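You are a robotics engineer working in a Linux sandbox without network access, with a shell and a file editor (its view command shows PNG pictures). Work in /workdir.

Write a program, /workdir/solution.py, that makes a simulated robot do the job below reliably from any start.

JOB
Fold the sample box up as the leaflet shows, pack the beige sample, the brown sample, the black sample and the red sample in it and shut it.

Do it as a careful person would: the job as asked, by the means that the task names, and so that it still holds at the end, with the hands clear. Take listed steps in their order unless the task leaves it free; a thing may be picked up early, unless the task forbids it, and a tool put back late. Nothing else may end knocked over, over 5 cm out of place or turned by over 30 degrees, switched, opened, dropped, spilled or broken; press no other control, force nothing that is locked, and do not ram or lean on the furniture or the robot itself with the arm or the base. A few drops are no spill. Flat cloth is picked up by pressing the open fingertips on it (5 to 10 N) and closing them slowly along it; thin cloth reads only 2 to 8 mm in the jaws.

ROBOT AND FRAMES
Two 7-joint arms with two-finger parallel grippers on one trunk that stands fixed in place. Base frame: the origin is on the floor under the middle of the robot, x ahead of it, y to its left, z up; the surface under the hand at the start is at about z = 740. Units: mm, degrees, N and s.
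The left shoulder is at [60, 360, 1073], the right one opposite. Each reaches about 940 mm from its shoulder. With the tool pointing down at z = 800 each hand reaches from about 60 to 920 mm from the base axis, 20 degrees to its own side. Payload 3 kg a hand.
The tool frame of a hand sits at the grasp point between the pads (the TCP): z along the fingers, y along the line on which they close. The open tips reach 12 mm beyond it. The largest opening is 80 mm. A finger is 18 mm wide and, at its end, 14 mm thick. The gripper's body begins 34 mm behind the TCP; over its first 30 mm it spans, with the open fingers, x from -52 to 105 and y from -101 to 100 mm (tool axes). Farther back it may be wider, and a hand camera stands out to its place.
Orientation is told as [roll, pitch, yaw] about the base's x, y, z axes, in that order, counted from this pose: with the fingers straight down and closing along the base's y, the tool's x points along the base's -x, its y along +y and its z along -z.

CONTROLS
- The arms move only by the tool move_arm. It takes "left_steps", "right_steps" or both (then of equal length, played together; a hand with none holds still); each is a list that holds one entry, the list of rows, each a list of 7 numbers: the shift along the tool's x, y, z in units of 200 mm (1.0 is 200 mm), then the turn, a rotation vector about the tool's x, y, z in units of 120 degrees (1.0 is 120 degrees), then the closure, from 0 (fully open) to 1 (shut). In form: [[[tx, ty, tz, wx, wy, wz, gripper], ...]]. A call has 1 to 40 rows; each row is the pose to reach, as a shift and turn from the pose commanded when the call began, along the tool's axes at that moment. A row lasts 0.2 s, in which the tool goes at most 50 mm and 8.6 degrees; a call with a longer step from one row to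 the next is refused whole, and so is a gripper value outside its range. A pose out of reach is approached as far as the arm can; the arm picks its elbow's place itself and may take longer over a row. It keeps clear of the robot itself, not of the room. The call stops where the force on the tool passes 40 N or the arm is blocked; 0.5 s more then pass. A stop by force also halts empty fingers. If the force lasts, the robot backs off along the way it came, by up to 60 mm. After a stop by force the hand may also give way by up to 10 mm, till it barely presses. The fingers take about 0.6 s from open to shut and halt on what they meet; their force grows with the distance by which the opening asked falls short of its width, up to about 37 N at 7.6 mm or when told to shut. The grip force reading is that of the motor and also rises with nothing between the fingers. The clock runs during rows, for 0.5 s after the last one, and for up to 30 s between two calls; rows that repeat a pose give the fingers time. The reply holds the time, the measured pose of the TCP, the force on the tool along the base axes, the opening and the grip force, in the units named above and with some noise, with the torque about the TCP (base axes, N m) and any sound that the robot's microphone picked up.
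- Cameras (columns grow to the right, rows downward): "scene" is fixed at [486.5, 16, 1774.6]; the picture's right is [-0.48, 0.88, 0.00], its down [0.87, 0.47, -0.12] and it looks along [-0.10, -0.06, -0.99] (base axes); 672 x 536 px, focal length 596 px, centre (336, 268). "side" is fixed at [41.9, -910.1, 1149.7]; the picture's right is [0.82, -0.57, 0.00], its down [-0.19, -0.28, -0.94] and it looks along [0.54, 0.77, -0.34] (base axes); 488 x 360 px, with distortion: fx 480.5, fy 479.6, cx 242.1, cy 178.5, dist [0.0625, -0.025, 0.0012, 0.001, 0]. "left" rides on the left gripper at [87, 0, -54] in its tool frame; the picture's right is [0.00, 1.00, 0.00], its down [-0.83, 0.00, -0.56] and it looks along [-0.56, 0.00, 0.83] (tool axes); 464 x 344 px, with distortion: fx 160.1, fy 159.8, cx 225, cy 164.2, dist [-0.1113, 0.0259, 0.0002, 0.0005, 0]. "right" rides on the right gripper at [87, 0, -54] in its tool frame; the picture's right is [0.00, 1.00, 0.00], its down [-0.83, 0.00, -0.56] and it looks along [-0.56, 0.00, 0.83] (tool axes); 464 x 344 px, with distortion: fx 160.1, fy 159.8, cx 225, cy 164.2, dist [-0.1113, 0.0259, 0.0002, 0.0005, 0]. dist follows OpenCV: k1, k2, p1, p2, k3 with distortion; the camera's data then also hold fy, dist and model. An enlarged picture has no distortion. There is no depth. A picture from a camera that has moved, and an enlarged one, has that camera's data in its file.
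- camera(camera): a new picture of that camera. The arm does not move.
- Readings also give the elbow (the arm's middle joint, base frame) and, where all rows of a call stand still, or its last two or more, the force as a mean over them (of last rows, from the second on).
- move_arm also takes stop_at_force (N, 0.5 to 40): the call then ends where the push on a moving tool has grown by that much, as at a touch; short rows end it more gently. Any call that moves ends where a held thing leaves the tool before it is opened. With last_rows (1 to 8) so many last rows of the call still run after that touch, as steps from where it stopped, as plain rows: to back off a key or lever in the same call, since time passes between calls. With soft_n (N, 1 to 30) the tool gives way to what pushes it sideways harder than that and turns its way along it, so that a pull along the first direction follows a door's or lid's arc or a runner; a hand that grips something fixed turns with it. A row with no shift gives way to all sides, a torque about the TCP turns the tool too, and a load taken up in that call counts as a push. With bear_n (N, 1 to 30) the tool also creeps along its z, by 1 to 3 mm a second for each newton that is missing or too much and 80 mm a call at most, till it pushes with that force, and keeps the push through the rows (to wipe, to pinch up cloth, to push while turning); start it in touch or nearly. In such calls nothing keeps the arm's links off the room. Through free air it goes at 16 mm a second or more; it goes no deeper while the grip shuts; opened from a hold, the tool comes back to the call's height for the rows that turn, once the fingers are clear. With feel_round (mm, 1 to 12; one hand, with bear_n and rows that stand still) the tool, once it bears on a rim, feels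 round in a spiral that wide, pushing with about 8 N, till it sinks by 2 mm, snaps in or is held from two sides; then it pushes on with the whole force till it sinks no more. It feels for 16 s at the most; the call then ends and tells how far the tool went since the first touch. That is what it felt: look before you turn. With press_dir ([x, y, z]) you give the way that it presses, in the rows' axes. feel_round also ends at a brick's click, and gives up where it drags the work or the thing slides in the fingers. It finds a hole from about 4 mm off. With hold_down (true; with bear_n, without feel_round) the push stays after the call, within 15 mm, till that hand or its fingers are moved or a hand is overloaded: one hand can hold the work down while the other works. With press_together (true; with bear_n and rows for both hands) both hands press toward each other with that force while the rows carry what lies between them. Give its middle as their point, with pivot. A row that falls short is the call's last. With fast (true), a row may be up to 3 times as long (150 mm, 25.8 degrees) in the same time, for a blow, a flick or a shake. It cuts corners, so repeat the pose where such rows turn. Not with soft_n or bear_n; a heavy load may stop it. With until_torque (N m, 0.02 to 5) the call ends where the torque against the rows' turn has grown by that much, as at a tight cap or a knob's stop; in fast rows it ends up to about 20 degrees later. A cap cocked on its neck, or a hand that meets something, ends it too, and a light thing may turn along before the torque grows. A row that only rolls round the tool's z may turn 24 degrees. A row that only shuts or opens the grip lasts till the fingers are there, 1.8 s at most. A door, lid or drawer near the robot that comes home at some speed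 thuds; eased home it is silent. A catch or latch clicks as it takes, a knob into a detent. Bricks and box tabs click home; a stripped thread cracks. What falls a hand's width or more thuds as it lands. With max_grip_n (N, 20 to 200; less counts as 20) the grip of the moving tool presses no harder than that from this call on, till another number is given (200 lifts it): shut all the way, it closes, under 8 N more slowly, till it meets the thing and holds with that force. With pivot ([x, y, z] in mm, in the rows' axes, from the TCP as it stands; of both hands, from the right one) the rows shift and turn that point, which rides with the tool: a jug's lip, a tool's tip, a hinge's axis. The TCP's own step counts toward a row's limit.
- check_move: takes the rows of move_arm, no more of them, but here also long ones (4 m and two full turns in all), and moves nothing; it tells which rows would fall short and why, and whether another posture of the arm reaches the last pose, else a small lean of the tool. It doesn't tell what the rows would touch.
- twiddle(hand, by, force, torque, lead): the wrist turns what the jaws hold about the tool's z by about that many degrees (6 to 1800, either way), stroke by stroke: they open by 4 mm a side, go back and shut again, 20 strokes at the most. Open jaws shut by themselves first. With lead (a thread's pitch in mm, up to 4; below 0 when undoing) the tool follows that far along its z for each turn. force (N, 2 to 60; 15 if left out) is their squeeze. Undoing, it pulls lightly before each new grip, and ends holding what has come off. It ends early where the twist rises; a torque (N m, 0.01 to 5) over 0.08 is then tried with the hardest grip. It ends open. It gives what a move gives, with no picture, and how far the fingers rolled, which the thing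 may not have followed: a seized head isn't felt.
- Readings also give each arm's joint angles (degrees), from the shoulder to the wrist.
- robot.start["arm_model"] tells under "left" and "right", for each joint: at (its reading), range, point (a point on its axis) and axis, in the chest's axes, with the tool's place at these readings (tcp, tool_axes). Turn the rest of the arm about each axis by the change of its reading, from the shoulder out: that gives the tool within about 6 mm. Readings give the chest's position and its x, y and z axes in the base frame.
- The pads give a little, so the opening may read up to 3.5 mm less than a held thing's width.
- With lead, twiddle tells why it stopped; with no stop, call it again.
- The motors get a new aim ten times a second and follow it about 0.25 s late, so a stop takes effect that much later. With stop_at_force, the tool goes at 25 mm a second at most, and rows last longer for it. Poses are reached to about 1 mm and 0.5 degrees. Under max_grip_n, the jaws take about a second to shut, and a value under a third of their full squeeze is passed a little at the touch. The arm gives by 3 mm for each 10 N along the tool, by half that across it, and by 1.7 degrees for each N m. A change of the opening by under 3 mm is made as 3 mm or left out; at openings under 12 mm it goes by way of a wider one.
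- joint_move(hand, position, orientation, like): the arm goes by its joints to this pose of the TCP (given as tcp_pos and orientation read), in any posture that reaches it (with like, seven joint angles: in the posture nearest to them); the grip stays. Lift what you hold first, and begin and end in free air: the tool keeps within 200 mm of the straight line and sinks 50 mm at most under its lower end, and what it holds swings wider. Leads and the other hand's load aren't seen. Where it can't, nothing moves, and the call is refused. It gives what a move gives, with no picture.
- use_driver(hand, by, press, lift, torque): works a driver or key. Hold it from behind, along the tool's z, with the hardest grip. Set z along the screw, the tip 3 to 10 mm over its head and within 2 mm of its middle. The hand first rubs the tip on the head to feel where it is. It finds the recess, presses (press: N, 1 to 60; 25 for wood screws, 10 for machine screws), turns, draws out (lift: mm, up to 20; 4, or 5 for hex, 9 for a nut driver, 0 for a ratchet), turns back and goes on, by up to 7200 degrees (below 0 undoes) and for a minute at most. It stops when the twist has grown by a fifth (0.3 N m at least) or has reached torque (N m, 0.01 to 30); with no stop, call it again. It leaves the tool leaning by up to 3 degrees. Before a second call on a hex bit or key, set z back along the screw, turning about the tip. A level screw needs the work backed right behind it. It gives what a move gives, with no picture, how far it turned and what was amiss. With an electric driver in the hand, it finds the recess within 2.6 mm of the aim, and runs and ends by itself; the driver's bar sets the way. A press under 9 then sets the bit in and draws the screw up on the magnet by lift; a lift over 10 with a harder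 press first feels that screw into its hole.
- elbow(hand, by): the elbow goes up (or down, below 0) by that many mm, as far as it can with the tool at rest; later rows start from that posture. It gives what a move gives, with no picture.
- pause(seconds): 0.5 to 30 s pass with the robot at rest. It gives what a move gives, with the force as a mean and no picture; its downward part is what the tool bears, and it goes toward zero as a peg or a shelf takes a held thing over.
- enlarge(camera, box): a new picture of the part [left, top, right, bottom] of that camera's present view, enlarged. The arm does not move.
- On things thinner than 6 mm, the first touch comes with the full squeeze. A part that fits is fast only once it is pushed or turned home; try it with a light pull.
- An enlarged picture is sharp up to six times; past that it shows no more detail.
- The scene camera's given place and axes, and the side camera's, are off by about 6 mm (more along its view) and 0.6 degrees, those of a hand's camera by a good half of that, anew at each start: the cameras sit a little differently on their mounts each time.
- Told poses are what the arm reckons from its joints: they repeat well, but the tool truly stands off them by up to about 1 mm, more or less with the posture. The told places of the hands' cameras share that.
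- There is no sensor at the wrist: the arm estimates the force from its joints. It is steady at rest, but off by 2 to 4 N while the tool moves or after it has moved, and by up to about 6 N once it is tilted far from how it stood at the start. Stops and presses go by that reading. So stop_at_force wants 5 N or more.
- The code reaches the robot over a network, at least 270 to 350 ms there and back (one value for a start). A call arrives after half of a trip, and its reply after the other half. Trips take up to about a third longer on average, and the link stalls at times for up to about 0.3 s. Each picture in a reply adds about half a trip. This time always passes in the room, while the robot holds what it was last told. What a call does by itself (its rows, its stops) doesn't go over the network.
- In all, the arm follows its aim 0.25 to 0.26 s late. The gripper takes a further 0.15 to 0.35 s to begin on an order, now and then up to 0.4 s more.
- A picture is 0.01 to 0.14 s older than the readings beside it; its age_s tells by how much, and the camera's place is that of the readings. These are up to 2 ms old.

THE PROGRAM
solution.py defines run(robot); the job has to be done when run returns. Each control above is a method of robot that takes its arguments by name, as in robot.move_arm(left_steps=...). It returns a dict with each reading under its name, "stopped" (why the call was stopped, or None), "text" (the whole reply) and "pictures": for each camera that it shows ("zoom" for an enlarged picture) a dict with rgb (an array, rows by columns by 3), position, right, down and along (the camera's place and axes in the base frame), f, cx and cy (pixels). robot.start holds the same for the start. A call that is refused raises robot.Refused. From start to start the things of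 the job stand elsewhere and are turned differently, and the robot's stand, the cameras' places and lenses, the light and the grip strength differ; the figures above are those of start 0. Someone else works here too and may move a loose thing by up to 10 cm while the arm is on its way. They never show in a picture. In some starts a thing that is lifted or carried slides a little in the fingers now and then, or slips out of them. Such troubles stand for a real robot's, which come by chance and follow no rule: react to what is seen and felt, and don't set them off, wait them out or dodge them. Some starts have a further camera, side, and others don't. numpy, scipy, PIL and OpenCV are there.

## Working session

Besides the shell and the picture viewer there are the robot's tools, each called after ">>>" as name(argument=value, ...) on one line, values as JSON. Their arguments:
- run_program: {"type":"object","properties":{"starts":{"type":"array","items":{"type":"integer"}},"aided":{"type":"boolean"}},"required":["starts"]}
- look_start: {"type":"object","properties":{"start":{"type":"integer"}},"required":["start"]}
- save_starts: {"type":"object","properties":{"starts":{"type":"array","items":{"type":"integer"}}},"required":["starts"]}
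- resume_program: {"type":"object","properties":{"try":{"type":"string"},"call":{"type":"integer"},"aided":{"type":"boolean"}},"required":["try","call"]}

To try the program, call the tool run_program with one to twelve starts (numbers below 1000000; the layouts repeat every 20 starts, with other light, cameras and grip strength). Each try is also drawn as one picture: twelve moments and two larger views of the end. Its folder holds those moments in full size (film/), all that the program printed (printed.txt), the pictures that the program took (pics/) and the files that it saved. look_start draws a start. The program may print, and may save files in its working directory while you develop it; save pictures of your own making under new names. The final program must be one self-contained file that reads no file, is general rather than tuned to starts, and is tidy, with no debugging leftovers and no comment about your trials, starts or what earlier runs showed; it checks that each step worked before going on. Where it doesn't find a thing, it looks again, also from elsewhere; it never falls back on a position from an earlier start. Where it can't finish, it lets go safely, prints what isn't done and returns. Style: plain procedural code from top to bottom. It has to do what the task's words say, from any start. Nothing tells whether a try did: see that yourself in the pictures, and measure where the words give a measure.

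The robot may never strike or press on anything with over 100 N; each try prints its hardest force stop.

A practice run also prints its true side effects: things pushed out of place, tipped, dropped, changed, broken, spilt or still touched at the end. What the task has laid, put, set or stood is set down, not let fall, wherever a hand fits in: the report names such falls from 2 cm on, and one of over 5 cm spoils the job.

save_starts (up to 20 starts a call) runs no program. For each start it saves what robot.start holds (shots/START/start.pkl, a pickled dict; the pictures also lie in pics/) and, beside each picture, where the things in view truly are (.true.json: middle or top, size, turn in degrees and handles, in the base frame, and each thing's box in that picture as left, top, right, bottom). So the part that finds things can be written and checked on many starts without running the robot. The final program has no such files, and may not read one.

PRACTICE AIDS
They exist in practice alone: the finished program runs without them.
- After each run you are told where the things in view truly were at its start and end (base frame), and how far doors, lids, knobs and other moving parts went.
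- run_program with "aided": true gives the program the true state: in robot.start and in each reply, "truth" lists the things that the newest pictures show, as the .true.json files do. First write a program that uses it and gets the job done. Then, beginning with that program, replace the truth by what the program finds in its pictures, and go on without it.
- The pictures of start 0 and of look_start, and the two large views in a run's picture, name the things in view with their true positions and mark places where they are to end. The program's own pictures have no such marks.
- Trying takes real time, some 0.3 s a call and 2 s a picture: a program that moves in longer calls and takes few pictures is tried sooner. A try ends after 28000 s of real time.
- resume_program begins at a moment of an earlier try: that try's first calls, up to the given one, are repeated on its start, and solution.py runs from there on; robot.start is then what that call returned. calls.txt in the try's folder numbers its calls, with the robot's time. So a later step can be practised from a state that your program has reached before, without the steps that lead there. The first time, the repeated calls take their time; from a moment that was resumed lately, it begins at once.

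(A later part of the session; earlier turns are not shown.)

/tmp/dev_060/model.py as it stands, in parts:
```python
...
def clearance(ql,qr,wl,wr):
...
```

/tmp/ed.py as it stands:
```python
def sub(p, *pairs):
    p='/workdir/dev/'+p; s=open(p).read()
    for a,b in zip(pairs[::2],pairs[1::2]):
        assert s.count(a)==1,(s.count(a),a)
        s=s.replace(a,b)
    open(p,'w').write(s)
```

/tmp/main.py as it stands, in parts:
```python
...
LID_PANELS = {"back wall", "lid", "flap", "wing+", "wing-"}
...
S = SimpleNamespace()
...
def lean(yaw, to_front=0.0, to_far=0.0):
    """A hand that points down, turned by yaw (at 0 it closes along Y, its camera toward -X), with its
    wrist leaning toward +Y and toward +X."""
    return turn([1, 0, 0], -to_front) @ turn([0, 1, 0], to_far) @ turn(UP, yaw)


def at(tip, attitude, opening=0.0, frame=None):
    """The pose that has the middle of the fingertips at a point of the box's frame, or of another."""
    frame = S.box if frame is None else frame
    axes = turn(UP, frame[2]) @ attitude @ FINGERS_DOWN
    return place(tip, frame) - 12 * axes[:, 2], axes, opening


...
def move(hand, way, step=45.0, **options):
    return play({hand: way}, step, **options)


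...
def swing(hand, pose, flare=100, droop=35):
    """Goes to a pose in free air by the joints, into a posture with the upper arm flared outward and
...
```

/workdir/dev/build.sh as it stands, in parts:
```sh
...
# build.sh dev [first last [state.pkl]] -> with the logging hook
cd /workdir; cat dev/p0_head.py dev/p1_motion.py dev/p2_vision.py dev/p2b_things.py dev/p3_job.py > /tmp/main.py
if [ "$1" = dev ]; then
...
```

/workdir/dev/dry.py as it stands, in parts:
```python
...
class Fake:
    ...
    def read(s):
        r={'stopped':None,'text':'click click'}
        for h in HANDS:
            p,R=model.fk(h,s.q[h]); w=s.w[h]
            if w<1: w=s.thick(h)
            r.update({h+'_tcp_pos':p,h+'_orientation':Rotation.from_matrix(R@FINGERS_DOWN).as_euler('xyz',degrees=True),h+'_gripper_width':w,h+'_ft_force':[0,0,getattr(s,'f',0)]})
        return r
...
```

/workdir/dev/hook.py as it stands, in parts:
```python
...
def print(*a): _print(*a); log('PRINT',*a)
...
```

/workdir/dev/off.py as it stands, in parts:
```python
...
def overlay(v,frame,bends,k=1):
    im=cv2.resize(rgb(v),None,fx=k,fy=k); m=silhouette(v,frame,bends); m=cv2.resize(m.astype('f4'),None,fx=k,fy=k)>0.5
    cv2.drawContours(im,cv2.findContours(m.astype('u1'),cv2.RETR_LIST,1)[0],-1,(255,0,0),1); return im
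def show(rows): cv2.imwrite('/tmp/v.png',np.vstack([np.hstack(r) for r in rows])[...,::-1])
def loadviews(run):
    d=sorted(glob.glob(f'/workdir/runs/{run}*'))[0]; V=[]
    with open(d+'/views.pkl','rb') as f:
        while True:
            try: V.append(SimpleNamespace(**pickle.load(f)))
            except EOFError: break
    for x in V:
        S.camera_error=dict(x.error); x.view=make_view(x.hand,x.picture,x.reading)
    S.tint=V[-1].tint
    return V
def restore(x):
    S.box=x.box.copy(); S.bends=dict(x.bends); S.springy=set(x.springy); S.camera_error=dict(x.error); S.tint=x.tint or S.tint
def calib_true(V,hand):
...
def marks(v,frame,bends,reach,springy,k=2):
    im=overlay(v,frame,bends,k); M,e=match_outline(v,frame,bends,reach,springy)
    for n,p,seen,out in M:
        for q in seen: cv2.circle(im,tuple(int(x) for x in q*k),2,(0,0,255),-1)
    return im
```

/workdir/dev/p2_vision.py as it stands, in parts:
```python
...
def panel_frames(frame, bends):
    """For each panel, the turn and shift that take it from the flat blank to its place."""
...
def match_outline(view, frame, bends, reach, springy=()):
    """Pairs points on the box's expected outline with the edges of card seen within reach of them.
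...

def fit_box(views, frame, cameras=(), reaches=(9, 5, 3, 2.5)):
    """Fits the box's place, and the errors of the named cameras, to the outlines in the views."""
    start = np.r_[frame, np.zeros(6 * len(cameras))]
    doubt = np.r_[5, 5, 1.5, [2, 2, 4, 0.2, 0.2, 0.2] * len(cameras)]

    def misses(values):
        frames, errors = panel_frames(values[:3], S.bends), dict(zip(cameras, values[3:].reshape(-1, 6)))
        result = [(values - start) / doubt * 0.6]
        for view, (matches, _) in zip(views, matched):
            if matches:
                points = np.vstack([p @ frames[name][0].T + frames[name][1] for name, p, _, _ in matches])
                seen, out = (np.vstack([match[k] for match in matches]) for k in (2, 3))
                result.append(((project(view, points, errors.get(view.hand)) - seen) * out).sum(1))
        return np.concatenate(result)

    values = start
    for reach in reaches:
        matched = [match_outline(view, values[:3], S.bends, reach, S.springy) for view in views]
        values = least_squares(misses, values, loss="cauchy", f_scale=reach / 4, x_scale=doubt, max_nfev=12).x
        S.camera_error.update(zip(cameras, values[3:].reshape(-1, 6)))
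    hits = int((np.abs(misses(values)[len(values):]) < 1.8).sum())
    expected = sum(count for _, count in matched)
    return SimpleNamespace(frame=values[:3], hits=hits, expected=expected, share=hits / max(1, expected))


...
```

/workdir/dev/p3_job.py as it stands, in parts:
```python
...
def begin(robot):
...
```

```bash
cd /workdir && cat > /tmp/a.py <<'E'
exec(open('/workdir/dev/off.py').read())
V=loadviews('062_start46'); rows=[]
X=[x for x in V if x.n in (251,252,318,319,334,335,338,339)]
for x in X: print(x.n,x.box,x.true,x.bends['floor'],x.bends['back wall'])
ims=[]
for n in (252,319,339):
    x=[x for x in V if x.n==n][0]; restore(x); fr=x.true if x.true is not None else x.box
    if n==319: fr=np.array([490.2,-22.5,-1.8])
    ims.append(marks(x.view,fr,S.bends,3,S.springy,2))
V=loadviews('062_start51'); x=[x for x in V if x.n==117][0]; restore(x); ims.append(overlay(x.view,x.true,S.bends,2))
show([ims[:2],ims[2:]])
E
python3 /tmp/a.py
```

```text
251 [490.6  -24.43  -0.64] None 39.0 0.0
252 [490.6  -24.43  -0.64] None 38.0 0.0
318 [492.33 -25.09  -2.33] None 38.0 0.0
319 [492.33 -25.09  -2.33] None 36.0 0.0
334 [497.23 -19.7   -3.24] [489.67 -19.13  -3.3 ] 0.0 36.0
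335 [497.23 -19.7   -3.24] [489.67 -19.13  -3.3 ] 0.0 14.0
338 [488.46 -18.52  -3.92] [489.67 -19.13  -3.3 ] 0.0 14.0
339 [488.46 -18.52  -3.92] [489.67 -19.13  -3.3 ] 0.0 34.0Traceback (most recent call last):
  File "/tmp/a.py", line 9, in <module>
    ims.append(marks(x.view,fr,S.bends,3,S.springy,2))
               ~~~~~^^^^^^^^^^^^^^^^^^^^^^^^^^^^^^^^^
  File "<string>", line 63, in marks
  File "<string>", line 457, in match_outline
AttributeError: 'types.SimpleNamespace' object has no attribute 'to_edge'
```

View /tmp/v.png

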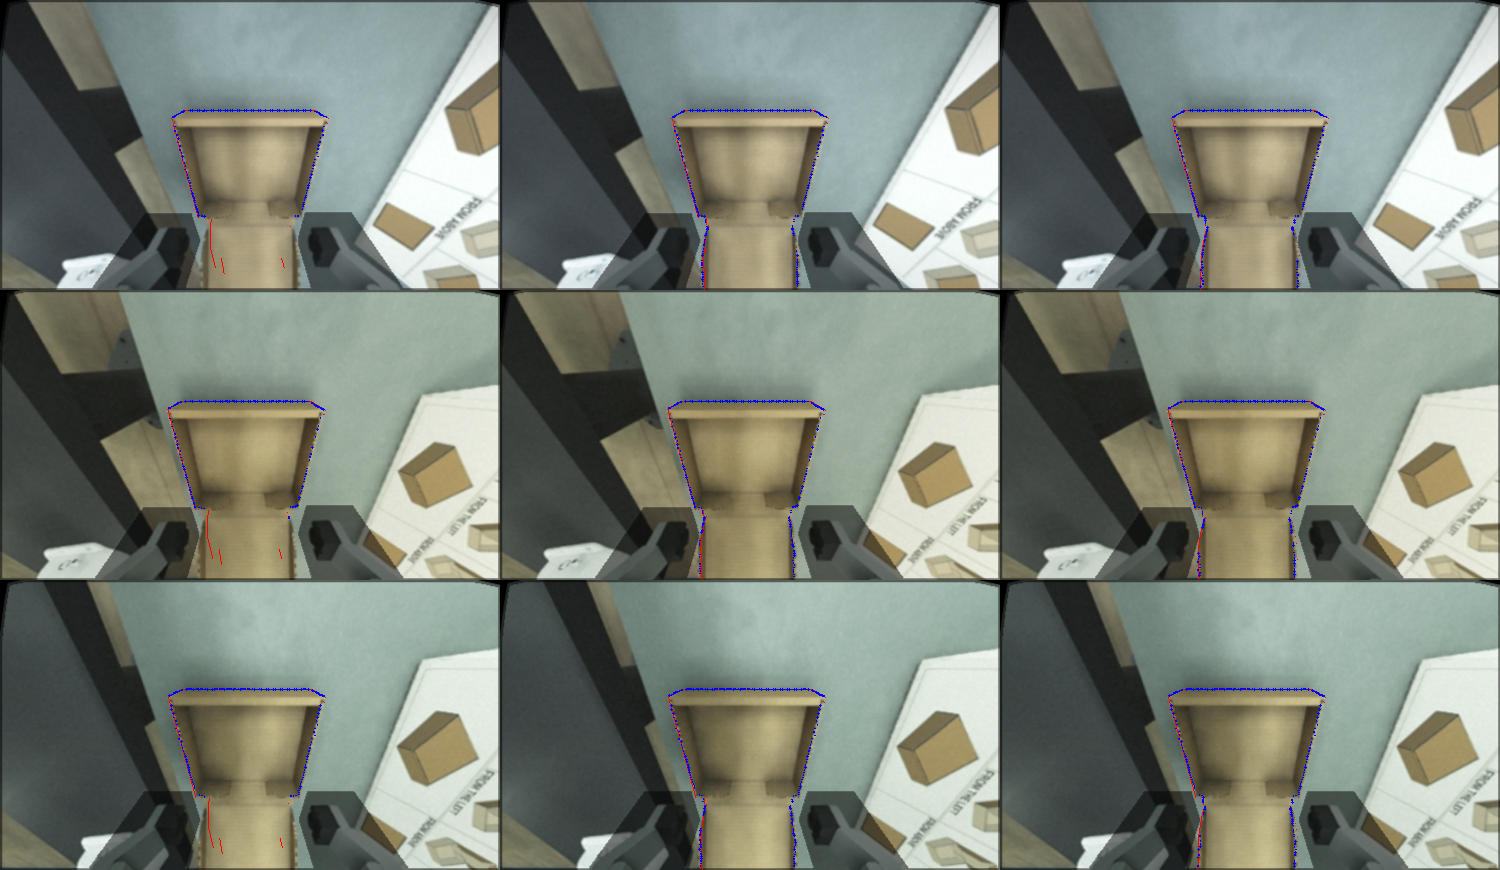

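```bash
cd /workdir && python3 - <<'E'
s=open('dev/off.py').read()
s=s.replace("    S.tint=V[-1].tint\n    return V","    S.tint=V[-1].tint\n    st=sorted(glob.glob(d+'/state[1-9].pkl'))\n    if st: z=pickle.load(open(st[0],'rb')); S.to_edge,S.to_leaflet=z['to_edge'],z['to_leaflet']\n    return V")
open('dev/off.py','w').write(s)
E
python3 /tmp/a.py >/dev/null
```

```text
(no output)
```

View /tmp/v.png

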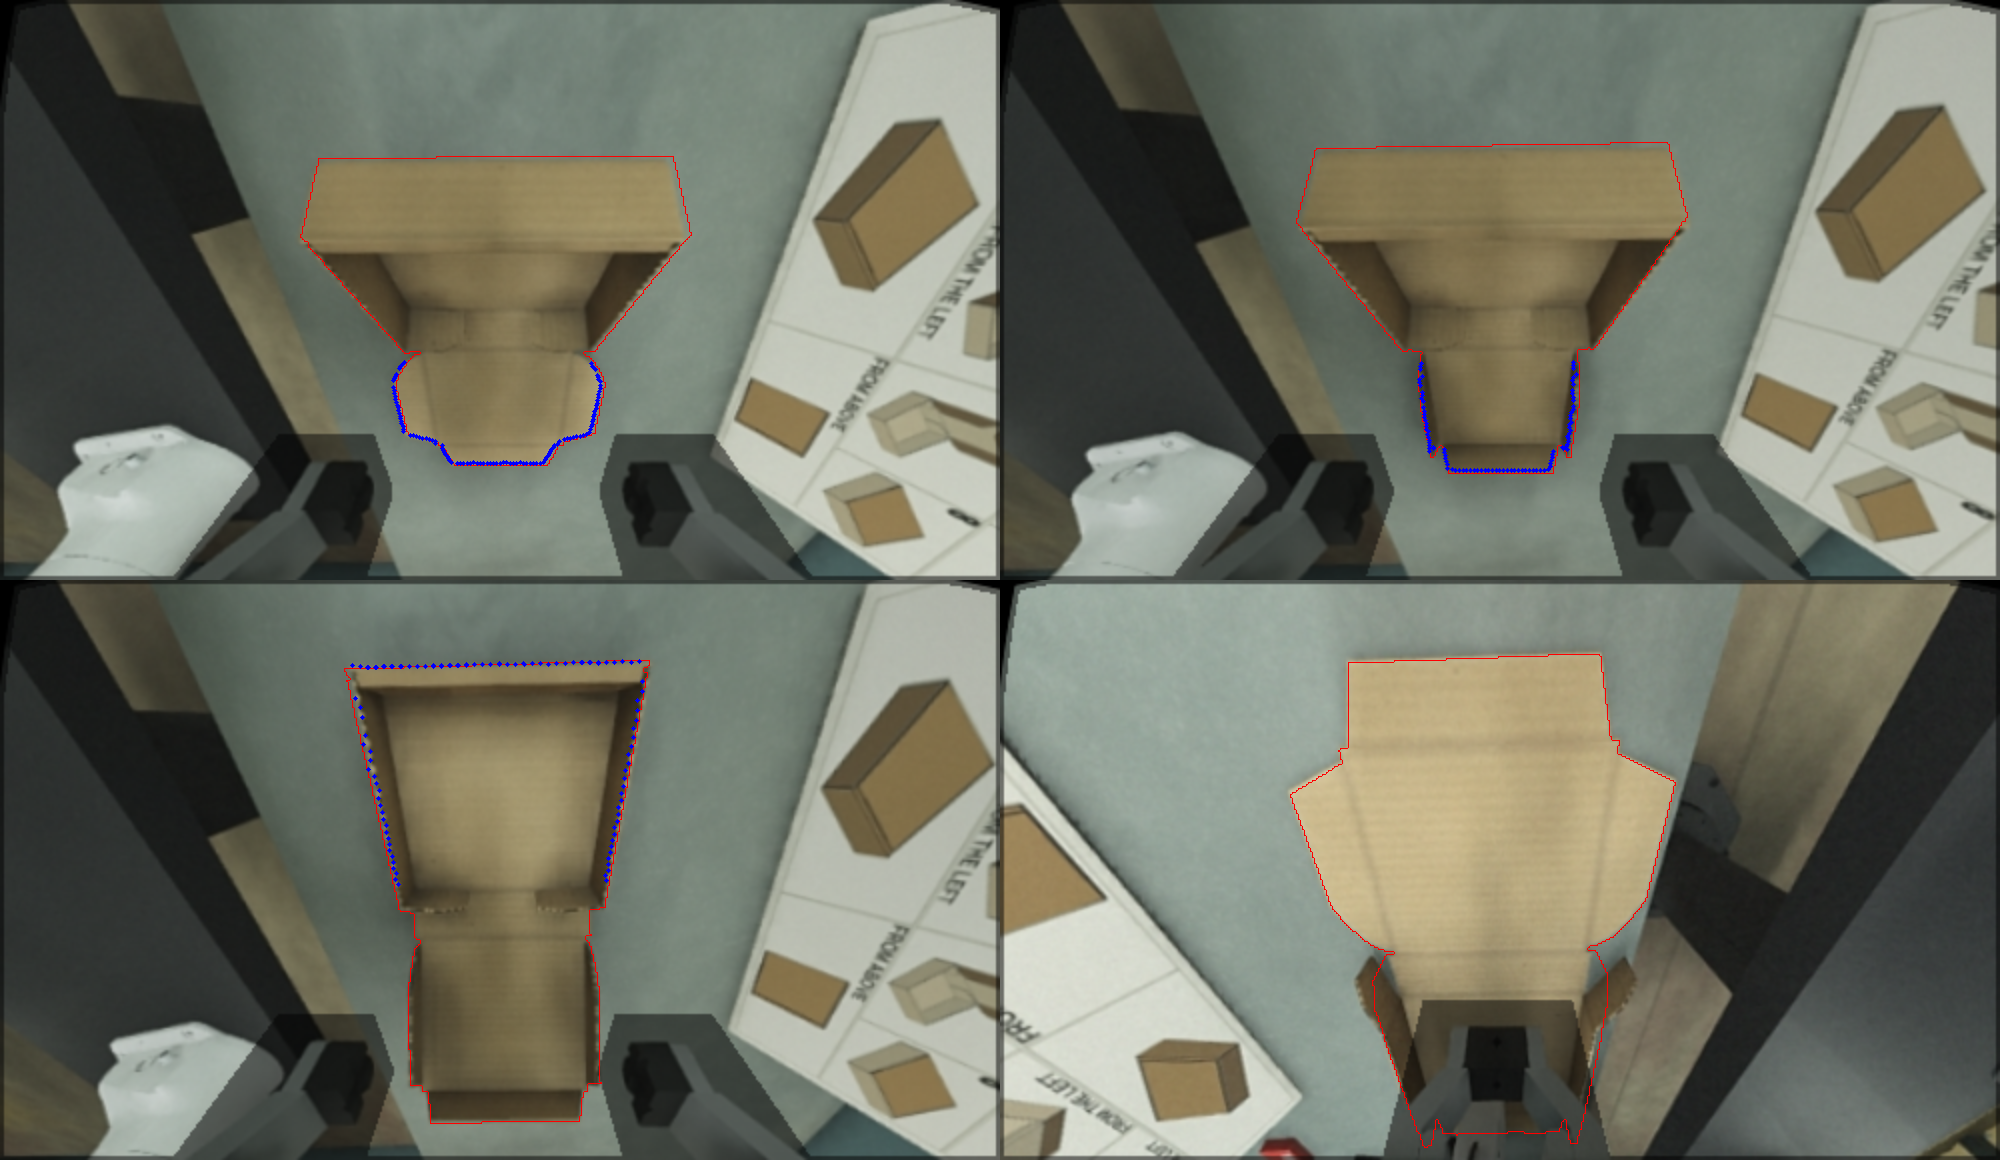

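```bash
cd /workdir && grep -A24 "PRINT fold the near wing" runs/062_start59/log.txt | cut -c1-200 | tail -22; cat dev/dry.py; python3 dev/dry.py 650 | tail -30
```

```text
[262] withdraw:271 537.8 R[17.4 -279.5 28.9] F[2 1 -3] w0.0 | tilt=38 
[263] withdraw:276 540.5 R[-92.1 -387.9 231.4] F[1 2 -1] w0.0 | tilt=38 
[264] withdraw:271 541.7 L[-117.6 -216.4 126. ] F[1 -1 2] w0.0 | tilt=38 
[265] withdraw:276 546.5 L[-88. 345.3 231.1] F[0 1 0] w0.0 | tilt=38 
[266] hold_down:969 joint 549.4 R[19.3 -269.1 80.2] F[2 0 -1] w0.0 q[-58 64 65 110 -51 49 -61] | tilt=38 
[267] LOC r [649.5 -25.5 0.2] err [-0.5 -0.1 0.2] hits 80 1.00
[268] hold_down:971 551.5 R[20.1 -269.5 9.5] F[2 -1 -1] w0.0 | tilt=38 
[269] hold_down:973 553.3 R[20.6 -269.7 5.8] F[-5 0 22] w0.0 | tilt=38 
[270] press_down:261 555.0 R[20.7 -269.7 5.6] F[-7 0 27] w0.0 | tilt=38 
[271] press_down:261 556.6 R[20.7 -269.7 5.6] F[1 -1 29] w0.0 | tilt=38 
[272] inspect:985 joint 561.1 L[0.3 -129.6 199.7] F[0 0 1] w0.0 q[13 58 46 63 -35 67 -36] rF[1 -1 29] | tilt=38 
[273] LOC l [649.5 -27.5 0.2] err [-0.5 -2.2 0.2] hits 45 1.00
[274] crease:1024 joint 563.2 L[-140.9 -220.3 100. ] F[3 -1 2] w0.0 q[16 68 58 75 -56 61 -13] rF[2 0 29] | tilt=38 box[0.5 2.2 -0.2] 
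[275] touch_table:996 565.2 L[-141.6 -219.7 3.7] F[-1 1 2] w0.0 rF[1 -1 29] | tilt=38 box[0.5 2.2 -0.2] 
[276] touch_table:998 567.9 L[-141.9 -220.4 -2.6] F[1 1 2] w0.0 rF[1 -1 29] | tilt=38 box[0.5 2.2 -0.2] 
[277] crease:1029 570.9 L[-117.2 -220.1 24.7] F[0 0 2] w0.0 rF[1 -1 29] | tilt=38 box[-0.1 2.2 0.1] 
[278] crease:1031 573.1 L[-138.6 -220.2 3.8] F[2 1 2] w0.0 rF[1 -1 29] | tilt=38 box[-0.1 2.2 0.1] 
[279] crease:1034 575.3 L[-121.1 -220.3 17.3] F[3 0 1] w0.0 rF[1 -1 29] | tilt=38 box[-0.1 2.2 0.1] 
[280] crease:1036 577.4 L[-102.1 -220.5 29.2] F[0 1 2] w0.0 rF[1 -1 29] | tilt=38 box[-0.1 2.2 0.1] 
[281] crease:1037 579.6 L[-69.5 -220.2 14.8] F[0 1 4] w0.0 rF[1 -1 29] | wN=157 tilt=38 box[-0.1 2.2 0.1] 
[282] crease:1038 pause 586.4 lF[0 1 4] rF[1 -1 29] | tilt=38 box[-0.1 2.2 0.1] 
[283] crease:1040 589.2 L[-118.4 -220.2 88.4] F[1 0 1] w0.0 rF[1 -1 29] | wN=94 tilt=38 box[-0.1 2.2 0.1] left hand out of reach, approached as far as the arm can: row 10 (row 10: the arm would meet t
# kinematic dry run of the job with a fake robot
import sys; sys.path.insert(0,'/workdir/dev')
import kin,model,traceback
src=''.join(open(f'/workdir/dev/{n}.py').read() for n in ('p0_head','p1_motion','p2_vision','p2b_things','p3_job'))
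exec(compile(src,'main','exec'))
np.set_printoptions(precision=0,suppress=True,linewidth=200)
class Refused(Exception): pass
class Fake:
    Refused=Refused
    def __init__(s):
        s.q={'left':np.array([20.6,-1.5,5.7,133.4,.2,48,26.3]),'right':np.array([5,5.8,1.1,116.7,-.1,57.4,6.2])}; s.w={h:80. for h in HANDS}; s.worst={}; s.start=s.read(); s.t=0; s.held=None
    def read(s):
        r={'stopped':None,'text':'click click'}
        for h in HANDS:
            p,R=model.fk(h,s.q[h]); w=s.w[h]
            if w<1: w=s.thick(h)
            r.update({h+'_tcp_pos':p,h+'_orientation':Rotation.from_matrix(R@FINGERS_DOWN).as_euler('xyz',degrees=True),h+'_gripper_width':w,h+'_ft_force':[0,0,getattr(s,'f',0)]})
        return r
    def thick(s,h):
        n=[f.name for f in traceback.extract_stack()]
        return 9 if 'lock_front_wall' in n and S.aim[h][0][2]<790 else 9 if 'grip_front_wall' in n else 65 if 'pack' in n else 0
    def note(s,err=0,hs=HANDS):
        st=[f for f in traceback.extract_stack() if f.filename=='main' and f.name not in('move','play','move_both','feel','settle','set_opening','swing','wait','<lambda>','lower','carry','press_down','touch_table')][-1]
        c=model.clearance(s.q['left'],s.q['right'],s.w['left'],s.w['right']); k=(st.name,st.lineno); W=s.worst.setdefault(k,{})
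        def keep(n,v,x):
            if n not in W or v<W[n][0]: W[n]=(v,x)
        keep('gap',c[0],c[1]); keep('err',-err,'')
        for h in hs:
            keep('lim',kin.margin(s.q[h][None])[0],(h[0],s.q[h].round())); keep('q6',abs(s.q[h][5]),h[0])
            Sp=model.spheres(h,s.q[h]); Sp=Sp[Sp[:,4]>2]; keep('trunk',(np.hypot(Sp[:,0],np.maximum(np.abs(Sp[:,1])-100,0))-Sp[:,3]-130).min(),h[0])
    def move_arm(s,**kw):
        hs=[h for h in HANDS if h+'_steps' in kw]; base={h:S.aim[h] for h in hs}; s.f=0
        for i in range(len(kw[hs[0]+'_steps'][0])):
            err=0
            for h in hs:
                row=np.array(kw[h+'_steps'][0][i]); p=base[h][0]+base[h][1]@row[:3]*200; R=base[h][1]@turn(row[3:6],120)
                q,e=kin.ik(h,p,R,s.q[h][None],it=8); s.q[h]=q[0]; s.w[h]=80*(1-row[6]); err=max(err,e[0])
            if i%2==0 or i==len(kw[hs[0]+'_steps'][0])-1: s.note(err,hs)
            s.t+=.2
        s.t+=.9; return s.read()
    def joint_move(s,hand,position,orientation,like):
        R=Rotation.from_euler('xyz',orientation,degrees=True).as_matrix()@FINGERS_DOWN
        Q,e=kin.postures(hand,np.array(position),R,np.arange(-60,91,3.)); Q2,e2=kin.ik(hand,np.array(position),R,np.array([like]),it=60); Q=np.vstack([Q,Q2]); e=np.r_[e,e2]
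        d=np.linalg.norm(Q-like,axis=1)+1000*np.maximum(e-1,0); i=d.argmin(); s.q[hand]=Q[i]; s.note(e[i],[hand]); s.t+=2.5; return s.read()
    def pause(s,seconds): s.f=10; s.t+=seconds; return s.read()
def locate(hand): return None
def look(hand): return None
_n=[0]
def still_out(v,name,*a):
    if a: _n[0]+=1; return _n[0]%2==1
    return False
def likeliest_bend(v,n,a): return {'lid':92} if len(n)==1 else {'floor':36,'back wall':0} if S.bends['floor'] else {'floor':0,'back wall':36}
def see_samples(*a): return set(COLOURS)
def look_for_samples(*a): pass
def report(F,tag):
    for k,W in F.worst.items():
        o=[f'{n}={W[n][0]:.0f} {W[n][1]}' for n,lim in (('gap',6),('err',-2),('lim',3),('q6',8)) if W[n][0]<lim]
        if o: print(tag,k,*o)
def job(x,first=1,last=7,y=None,yaw=0):
    y=np.interp(x,(360,410),(0,WORK_Y)) if y is None else y
    F=Fake(); begin(F); S.box=np.array([x,y,yaw],float); S.work=S.box.copy(); S.to_leaflet=S.to_edge=np.full(MAP.shape[:2],500.)
    S.samples={c:np.array(p,float) for c,p in zip(COLOURS,((480,280,10),(600,290,50),(700,300,100),(550,390,140)))}
    for n,step in STEPS[first:last+1]:
        try: step()
        except (GiveUp,Hitch) as e: print('gave up',e)
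    report(F,x); return F
if __name__=='__main__':
    for x in map(int,sys.argv[1:]): print(job(x).t)
650 ('crease', 1037) gap=2 Lhand-Rhand4
650 ('crease', 1040) gap=3 Lhand-Rhand4
650 ('fold_ear', 1065) gap=2 Lhand-Rhand4
641.6000000000026
```

```bash
cd /workdir && cat dev/model.py | head -60; python3 - <<'E'
import sys; sys.path.insert(0,'dev')
import numpy as np, model
np.set_printoptions(precision=0,suppress=True,linewidth=200)
for run,ns in (('062_start59',range(250,261)),('062_start46',range(263,274))):
  J=np.loadtxt(f'runs/{run}/joints.txt')
  for r in J:
    if int(r[0]) in ns:
        L,R=r[1:17],r[17:33]
        print(int(r[0]),L[:3],L[6:13],L[13:],R[6:13],R[13:],model.clearance(L[6:13],R[6:13],0,0))
E
```

```text
import numpy as np
from scipy.spatial.transform import Rotation as Rot
# Franka chain in the right arm's convention; the left arm is its mirror image
RANGE=np.array([[-164,164],[-99,99],[-164,164],[6,174],[-164,164],[-33,179],[-209,119.]])
DH=[(0,0,0),(0,0,-90),(0,316,90),(82.5,0,90),(-82.5,384,-90),(0,0,90),(88,0,90)]
M=np.diag([1,-1,1.])
def frames(q):
    f=np.radians([q[0],q[1],q[2],-q[3],q[4],180-q[5],q[6]+45])
    T=np.eye(4); T[:3,3]=[60,-360,1073]; out=[]
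    for (a,d,al),t in zip(DH,f):
        ca,sa,c,s=np.cos(np.radians(al)),np.sin(np.radians(al)),np.cos(t),np.sin(t)
        T=T@np.array([[c,-s,0,a],[s*ca,c*ca,-sa,-d*sa],[s*sa,c*sa,ca,d*ca],[0,0,0,1]]); out.append(T)
    E=np.eye(4); E[:3,:3]=Rot.from_euler('z',135,degrees=True).as_matrix(); E[2,3]=207
    out.append(T@E); return out
SG=np.array([1,1,1,-1,1,-1,1])
def fk(h,q):
    T=frames(q)[-1]; p,R=T[:3,3],T[:3,:3]
    return (p,R) if h=='right' else (M@p,M@R@M)
def ik(h,p,R,q,bias=0.15,it=40,rest=None):
    if h=='left': p,R=M@p,M@R@M
    q=np.array(q,float)
    for k in range(it):
        F=frames(q); T=F[-1]
        e=np.r_[(p-T[:3,3])/300,Rot.from_matrix(R@T[:3,:3].T).as_rotvec()]
        J=np.array([np.r_[np.cross(f[:3,2],T[:3,3]-f[:3,3])/300,f[:3,2]]*s for f,s in zip(F[:7],SG)]).T
        Ji=J.T@np.linalg.inv(J@J.T+1e-4*np.eye(6))
        dq=Ji@e
        if k<3 and bias:
            g=np.zeros(7); g[2]=-np.radians(q[2]-(q[0] if rest is None else rest)*0.4); g[4]=-0.3*np.radians(q[4])
            dq+=(np.eye(7)-Ji@J)@g*bias
        n=np.abs(dq).max()
        if n>0.2: dq*=0.2/n
        q=np.clip(q+np.degrees(dq),RANGE[:,0],RANGE[:,1])
        if k>=3 and np.linalg.norm(e)<3e-4: break
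    return q,np.linalg.norm(e[:3])*300,np.degrees(np.linalg.norm(e[3:]))
def cap(a,b,r,n=None):
    a,b=np.array(a,float),np.array(b,float); n=n or max(2,int(np.linalg.norm(b-a)/(0.5*r))+1)
    return [np.r_[a+(b-a)*t,r] for t in np.linspace(0,1,n)]
LINK={0:cap([0,0,-190],[0,0,0],65),1:cap([0,0,-65],[0,0,65],62)+cap([0,0,0],[0,-190,0],60),2:cap([0,0,-120],[0,0,-70],60)+cap([0,0,-70],[82,55,0],58),
 3:cap([0,0,-55],[0,0,55],58)+cap([0,0,55],[-82,70,0],58)+cap([-82,70,0],[-82,120,0],58),
 4:cap([0,0,-260],[0,20,-200],58)+cap([0,55,-190],[0,95,-60],36)+cap([0,70,0],[0,82,0],52),
 5:cap([0,0,-5],[0,0,10],50)+cap([0,0,8],[88,10,0],48)+cap([88,-15,0],[88,45,0],46),
 6:cap([0,0,60],[0,0,80],45)}
LINK={k:np.array(v) for k,v in LINK.items()}
def handboxes(w):
    B=[([-21,-101,-44],[21,101,-34]),([-28,-103,-80],[28,103,-44]),([-32,-103,-126],[32,103,-80]),([-28,-100,-155],[28,100,-126]),([-52,-16,-92],[-26,16,-53]),([68,-16,-73],[106,16,-34]),([55,-6,-90],[80,6,-62]),([28,-6,-112],[58,6,-80])]
    for s in (1,-1):
        for lo,hi in (([-9,0,-6],[9,14,12]),([-10,7,-14],[10,20,-6]),([-10.5,10,-34],[10.5,26,-14])):
            y=sorted([s*(w/2+lo[1]),s*(w/2+hi[1])]); B.append(([lo[0],y[0],lo[2]],[hi[0],y[1],hi[2]]))
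    return np.array(B,float)
_c={}
def handpts(w,step=12):
    k=(round(w/4),step)
    if k not in _c:
        P=[]
        for lo,hi in handboxes(w):
            g=np.stack(np.meshgrid(*[np.linspace(a,b,max(2,int((b-a)/step)+1)) for a,b in zip(lo,hi)]),-1).reshape(-1,3)
            P.append(g[((g==lo)|(g==hi)).any(1)])
        _c[k]=np.vstack(P)
    return _c[k]
250 [ 510. -246.  852.] [ 15.  69.  59.  75. -58.  62. -12.] [ 342.  213. 1148.] [-53.  69.  57. 107. -56.  43. -61.] [ 302. -566. 1146.] (np.float64(6.73639328667727), 'Lhand-R5')
251 [ 510. -245.  756.] [ 18.  77.  53.  71. -60.  55. -13.] [ 342.  198. 1098.] [-53.  69.  57. 107. -56.  43. -61.] [ 303. -566. 1146.] (np.float64(19.674772837274766), 'Lhand-Rhand1')
252 [ 509. -246.  749.] [ 18.  78.  54.  70. -62.  55. -12.] [ 342.  196. 1092.] [-53.  69.  57. 107. -56.  43. -61.] [ 303. -566. 1146.] (np.float64(20.093754212069197), 'Lhand-Rhand1')
253 [ 529. -246.  778.] [ 19.  77.  55.  67. -59.  59. -16.] [ 340.  194. 1100.] [-53.  69.  57. 106. -56.  43. -61.] [ 303. -566. 1145.] (np.float64(17.756264011562678), 'L6-R5')
254 [ 513. -246.  755.] [ 19.  77.  53.  70. -60.  55. -14.] [ 341.  195. 1096.] [-53.  69.  57. 106. -56.  43. -61.] [ 303. -566. 1146.] (np.float64(18.225529111315936), 'Lhand-Rhand1')
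255 [ 527. -246.  768.] [ 18.  78.  55.  67. -60.  58. -16.] [ 341.  195. 1094.] [-53.  69.  57. 106. -56.  43. -61.] [ 303. -566. 1146.] (np.float64(19.39232574779126), 'L6-R5')
256 [ 549. -246.  782.] [ 20.  78.  56.  62. -59.  60. -19.] [ 338.  189. 1092.] [-53.  69.  57. 106. -56.  43. -61.] [ 303. -566. 1146.] (np.float64(3.920393166859017), 'Lhand-Rhand4')
257 [ 583. -246.  768.] [ 24.  83.  55.  49. -57.  63. -26.] [ 323.  167. 1062.] [-53.  69.  57. 106. -56.  43. -61.] [ 303. -566. 1146.] (np.float64(0.33399072764108695), 'Lhand-Rhand4')
258 [ 583. -246.  768.] [ 24.  83.  55.  49. -57.  63. -26.] [ 323.  167. 1062.] [-53.  69.  57. 106. -56.  43. -61.] [ 303. -566. 1146.] (np.float64(0.33399072764108695), 'Lhand-Rhand4')
259 [ 533. -246.  838.] [ 17.  72.  58.  69. -57.  62. -16.] [ 340.  203. 1131.] [-53.  69.  57. 106. -56.  43. -61.] [ 303. -566. 1146.] (np.float64(4.38882864411174), 'Lhand-R5')
260 [ 533. -246.  838.] [ 17.  71.  58.  69. -57.  62. -16.] [ 341.  204. 1132.] [-53.  69.  57. 106. -56.  43. -61.] [ 303. -566. 1146.] (np.float64(4.783385279191478), 'Lhand-R5')
263 [ 345. -242.  852.] [  8.  67.  70. 100. -71.  60.  10.] [ 349.  242. 1169.] [-72.  60.  58. 138. -73.  32. -44.] [ 219. -620. 1192.] (np.float64(35.23435312071008), 'Lhand-R5')
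264 [ 345. -241.  756.] [ 12.  74.  61.  97. -77.  54.  11.] [ 353.  223. 1122.] [-72.  60.  58. 138. -73.  32. -44.] [ 219. -619. 1192.] (np.float64(19.330255322638784), 'Lhand-Rhand1')
265 [ 345. -241.  754.] [ 12.  74.  61.  97. -77.  54.  11.] [ 353.  223. 1119.] [-72.  60.  58. 138. -73.  32. -44.] [ 219. -619. 1192.] (np.float64(19.72308904398183), 'Lhand-Rhand1')
266 [ 363. -241.  776.] [ 11.  73.  63.  96. -74.  55.   8.] [ 353.  228. 1130.] [-72.  60.  58. 138. -73.  32. -44.] [ 220. -619. 1191.] (np.float64(22.21762467431878), 'Lhand-Rhand4')
267 [ 348. -242.  756.] [ 12.  74.  61.  96. -77.  54.  11.] [ 352.  223. 1121.] [-72.  60.  58. 138. -73.  32. -44.] [ 219. -619. 1192.] (np.float64(18.344936964301926), 'Lhand-Rhand1')
268 [ 361. -242.  768.] [ 12.  73.  62.  95. -75.  55.   8.] [ 353.  225. 1126.] [-72.  60.  58. 138. -73.  32. -44.] [ 220. -619. 1192.] (np.float64(19.576399825254583), 'Lhand-Rhand1')
269 [ 382. -242.  783.] [ 11.  73.  63.  94. -73.  56.   6.] [ 353.  229. 1131.] [-72.  60.  58. 138. -73.  32. -44.] [ 220. -619. 1192.] (np.float64(5.416517398474149), 'Lhand-Rhand4')
270 [ 418. -243.  768.] [ 12.  76.  62.  88. -73.  56.   1.] [ 355.  225. 1114.] [-72.  60.  58. 138. -73.  32. -44.] [ 220. -619. 1192.] (np.float64(0.647819844793716), 'Lhand-Rhand4')
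271 [ 418. -243.  767.] [ 12.  76.  62.  88. -73.  56.   1.] [ 355.  225. 1114.] [-72.  60.  58. 138. -73.  32. -44.] [ 219. -619. 1192.] (np.float64(0.6021481491529173), 'Lhand-Rhand4')
272 [ 368. -242.  851.] [  8.  68.  69.  98. -70.  60.   7.] [ 350.  242. 1166.] [-72.  60.  58. 138. -73.  32. -44.] [ 219. -619. 1192.] (np.float64(31.661850410840856), 'Lhand-R5')
273 [ 488. -153.  952.] [ -9.  58.  75. 100. -58.  64. -10.] [ 349.  326. 1221.] [-72.  60.  58. 138. -73.  32. -44.] [ 219. -619. 1192.] (np.float64(130.60920571525546), 'Lhand-R6')
```

```bash
cd /workdir && sed -n 60,100p dev/model.py; cat > /tmp/a.py <<'E'
import sys; sys.path.insert(0,'/workdir/dev')
sys.argv=['x']
exec(open('/workdir/dev/dry.py').read().split("if __name__")[0])
for x in (365,450,550,650):
  F=Fake(); begin(F); S.box=np.array([x,-20.,0])
  pr=at([20,-270,5],lean(90,-19))
  for droop in (35,60,85):
    swing('right',at([20,-268,80],lean(90,-19)),droop=droop); q0=F.q['right'].copy(); move('right',pr)
    o=[]
    swing('left',at([-141,-220,100],lean(-90,7)))
    for p in ([-141,-220,100],[-141,-220,3],[-104,-220,30],[-118,-220,30],[-118,-220,100]):
        move('left',at(p,lean(-90,7))); c=model.clearance(F.q['left'],F.q['right'],0,0); o.append(f'{c[0]:.0f} {c[1]}')
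    print(x,droop,F.q['right'],o)
E
python3 /tmp/a.py
```

```text
    return _c[k]
def spheres(h,q):
    F=frames(q); S=np.vstack([np.c_[v[:,:3]@F[k][:3,:3].T+F[k][:3,3],v[:,3],np.full(len(v),k+1)] for k,v in LINK.items()])
    if h=='left': S[:,1]*=-1
    return S
def boxdist(P,p,R,B):
    L=(P-p)@R; d=np.maximum(B[None,:,0]-L[:,None],L[:,None]-B[None,:,1])
    return np.linalg.norm(np.maximum(d,0),axis=2)+np.minimum(d.max(2),0)
def clearance(ql,qr,wl,wr):
    A,B=spheres('left',ql),spheres('right',qr); pl,Rl=fk('left',ql); pr,Rr=fk('right',qr)
    D=np.linalg.norm(A[:,None,:3]-B[None,:,:3],axis=2)-A[:,None,3]-B[None,:,3]; i,j=np.unravel_index(D.argmin(),D.shape)
    c=[(D.min(),f'L{A[i,4]:.0f}-R{B[j,4]:.0f}')]
    D=boxdist(A[:,:3],pr,Rr,handboxes(wr)).min(1)-A[:,3]; c.append((D.min(),f'L{A[D.argmin(),4]:.0f}-Rhand'))
    D=boxdist(B[:,:3],pl,Rl,handboxes(wl)).min(1)-B[:,3]; c.append((D.min(),f'Lhand-R{B[D.argmin(),4]:.0f}'))
    if np.linalg.norm(pl-pr)<330:
        D=boxdist(handpts(wl)@Rl.T+pl,pr,Rr,handboxes(wr)); c.append((D.min(),f'Lhand-Rhand{np.unravel_index(D.argmin(),D.shape)[1]}'))
    return min(c)
if __name__=='__main__':
    import pickle
    np.set_printoptions(precision=2,suppress=True)
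    for i in (0,5):
        d=pickle.load(open(f'/workdir/shots/{i}/start.pkl','rb'))
        for h in ('left','right'): print(fk(h,d['arm_model'][h]['at']),d[h+'_tcp_pos'])
    from lib import *
    setbox([467,-171],-21)
    for X,z in ((66,15),(60,54),(80,25),(143,0)):
        l=P([-40,0,6],rot('y',-20),60); r=P([X,0,z],rot('z',180),40)
        ql,qr=[30,0,10,130,0,50,30],[10,0,5,130,0,50,-130]
        for k in range(8): ql=ik('left',l[0],l[1],ql)[0]; qr=ik('right',r[0],r[1],qr)[0]
        print(X,z,ql,qr,clearance(ql,qr,60,40))Traceback (most recent call last):
  File "/tmp/a.py", line 8, in <module>
    swing('right',at([20,-268,80],lean(90,-19)),droop=droop); q0=F.q['right'].copy(); move('right',pr)
    ~~~~~^^^^^^^^^^^^^^^^^^^^^^^^^^^^^^^^^^^^^^^^^^^^^^^^^^^
  File "main", line 243, in swing
  File "<string>", line 44, in joint_move
  File "<string>", line 23, in note
IndexError: list index out of range
```

```bash
cd /workdir && sed -i 's/^for x in (365/Fake.note=lambda *a:None\nfor x in (365/' /tmp/a.py && python3 /tmp/a.py
```

```text
365 35 [-85.  57.  57. 155. -90.  30. -35.] ['46 Lhand-Rhand2', '21 Lhand-Rhand1', '6 Lhand-Rhand4', '19 Lhand-Rhand4', '38 Lhand-Rhand2']
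365 60 [-96.  74.  62. 156. -97.  48. -36.] ['46 Lhand-Rhand2', '21 Lhand-Rhand1', '6 Lhand-Rhand4', '19 Lhand-Rhand4', '38 Lhand-Rhand2']
365 85 [-106.   94.   63.  157. -105.   68.  -40.] ['46 Lhand-Rhand2', '21 Lhand-Rhand1', '6 Lhand-Rhand4', '19 Lhand-Rhand4', '38 Lhand-Rhand2']
450 35 [-76.  60.  59. 143. -78.  33. -42.] ['42 Lhand-R5', '21 Lhand-Rhand1', '6 Lhand-Rhand4', '19 Lhand-Rhand4', '38 Lhand-Rhand2']
450 60 [-85.  77.  65. 142. -89.  49. -40.] ['46 Lhand-Rhand2', '21 Lhand-Rhand1', '6 Lhand-Rhand4', '19 Lhand-Rhand4', '38 Lhand-Rhand2']
450 85 [-94.  97.  69. 143. -99.  69. -41.] ['44 Lhand-R5', '21 Lhand-Rhand1', '6 Lhand-Rhand4', '19 Lhand-Rhand4', '38 Lhand-Rhand2']
550 35 [-65.  65.  60. 126. -67.  38. -51.] ['27 Lhand-R5', '21 Lhand-Rhand1', '6 Lhand-Rhand4', '19 Lhand-Rhand4', '23 Lhand-R5']
550 60 [-73.  80.  67. 125. -80.  52. -46.] ['35 Lhand-R5', '21 Lhand-Rhand1', '6 Lhand-Rhand4', '19 Lhand-Rhand4', '32 Lhand-R5']
550 85 [-79.  99.  75. 125. -93.  69. -45.] ['37 Lhand-R5', '21 Lhand-Rhand1', '6 Lhand-Rhand4', '19 Lhand-Rhand4', '34 Lhand-R5']
650 35 [-56.  74.  62. 106. -62.  47. -58.] ['16 Lhand-R5', '21 Lhand-Rhand1', '6 Lhand-Rhand4', '19 Lhand-Rhand4', '11 Lhand-R5']
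650 60 [-60.  83.  69. 105. -73.  55. -54.] ['21 Lhand-R5', '21 Lhand-Rhand1', '6 Lhand-Rhand4', '19 Lhand-Rhand4', '17 Lhand-R5']
650 85 [-65.  99.  79. 105. -87.  69. -52.] ['25 Lhand-R5', '22 Lhand-Rhand1', '6 Lhand-Rhand4', '19 Lhand-Rhand4', '21 Lhand-R5']
```

```bash
cd /workdir && cp -r dev /tmp/dev_062 && python3 - <<'E'
exec(open('/tmp/ed.py').read())
sub('p2_vision.py',
'''def fit_box(views, frame, cameras=(), reaches=(9, 5, 3, 2.5)):
    """Fits the box's place, and the errors of the named cameras, to the outlines in the views."""
    start = np.r_[frame, np.zeros(6 * len(cameras))]
    doubt = np.r_[5, 5, 1.5, [2, 2, 4, 0.2, 0.2, 0.2] * len(cameras)]

    def misses(values):
        frames, errors = panel_frames(values[:3], S.bends), dict(zip(cameras, values[3:].reshape(-1, 6)))
''','''def fit_box(views, frame, cameras=(), panel=None, reaches=(9, 5, 3, 2.5)):
    """Fits the box's place to the outlines in the views, and with it the errors of the named cameras and the
    bend of the named panel."""
    start = np.r_[frame, S.bends.get(panel, 0.0), np.zeros(6 * len(cameras))]
    doubt = np.r_[5, 5, 1.5, 5, [2, 2, 4, 0.2, 0.2, 0.2] * len(cameras)]

    def bends(values):
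        return {**S.bends, panel: values[3]} if panel else S.bends

    def misses(values):
        frames, errors = panel_frames(values[:3], bends(values)), dict(zip(cameras, values[4:].reshape(-1, 6)))
''',
'match_outline(view, values[:3], S.bends, reach, S.springy) for','match_outline(view, values[:3], bends(values), reach, S.springy) for',
'S.camera_error.update(zip(cameras, values[3:].reshape(-1, 6)))','S.camera_error.update(zip(cameras, values[4:].reshape(-1, 6)))',
'    return SimpleNamespace(frame=values[:3], hits=hits, expected=expected, share=hits / max(1, expected))',
'    return SimpleNamespace(frame=values[:3], bends=dict(bends(values)), hits=hits, expected=expected,\n                           share=hits / max(1, expected))')
s=open('dev/p2_vision.py').read()
s+='''

def measure_bend(view, panels, angles):
    """Notes which of these panels is bent and how far, and where the box is: of the fits that begin at these
    angles, the one with which most of the expected outline is really seen."""
    fits = []
    for panel in panels:
        for angle in angles:
            S.bends.update({**dict.fromkeys(panels, 0.0), panel: angle})
            fits.append(fit_box([view], S.box, panel=panel))
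    fit = max(fits, key=lambda fit: 2 * fit.hits - fit.expected)
    S.box, S.bends = fit.frame, fit.bends
    return fit
'''
open('dev/p2_vision.py','w').write(s)
E
cat > /tmp/a.py <<'E'
exec(open('/workdir/dev/off.py').read())
np.set_printoptions(precision=1)
for run in ('062_start46','062_start51','062_start59'):
    V=loadviews(run); last=None
    for x in V:
        if x.by=='see_how_it_rests' and x.n!=(last or 0)+1:
            last=x.n
            for d in ([0,0,0],[9,-9,3]):
                restore(x); S.box=S.box+d; S.springy={'back ear+','back ear-'}; t=time.time()
                f=measure_bend(x.view,('floor','back wall'),(5,20,35,50,65))
                print(run,x.n,S.box,x.true,'fl %.1f bw %.1f'%(S.bends['floor'],S.bends['back wall']),'true',x.true_bends['back wall'],f.hits,'%.2f'%f.share,'%.1fs'%(time.time()-t))
            fl=S.bends['floor']
        elif x.bends['floor'] and x.by!='see_how_it_rests' and last:
            restore(x); a=fit_box([x.view],x.box); S.springy=(S.springy&LID_PANELS)|{'back ear+','back ear-'}; S.bends['floor']=fl; b=fit_box([x.view],x.box)
            if x.true is not None: print('    ',x.n,x.hand,x.by,a.frame-x.true,a.hits,b.frame-x.true,b.hits,'%.2f'%b.share)
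            else: print('    ',x.n,x.hand,x.by,a.frame,a.hits,b.frame,b.hits,'%.2f'%b.share)
E
python3 /tmp/a.py
```

```text
(no output)
```

```bash
cd /workdir && python3 - <<'E'
exec(open('/workdir/dev/off.py').read())
V=loadviews('062_start46'); print([(x.n,x.by) for x in V if x.n>228])
E
```

```text
[(235, 'locate'), (251, 'let_tray_go'), (252, 'locate'), (255, 'locate'), (262, 'locate'), (274, 'locate'), (280, 'locate'), (286, 'locate'), (298, 'locate'), (299, 'locate'), (311, 'locate'), (318, 'set_tray_down'), (319, 'locate'), (334, 'let_tray_go'), (335, 'locate'), (338, 'set_tray_down'), (339, 'locate'), (343, 'pack'), (345, 'pack'), (350, 'locate'), (359, 'pack'), (361, 'pack'), (366, 'locate'), (375, 'pack'), (377, 'pack'), (382, 'locate'), (391, 'pack'), (393, 'pack'), (398, 'locate'), (405, 'locate'), (425, 'locate')]
```

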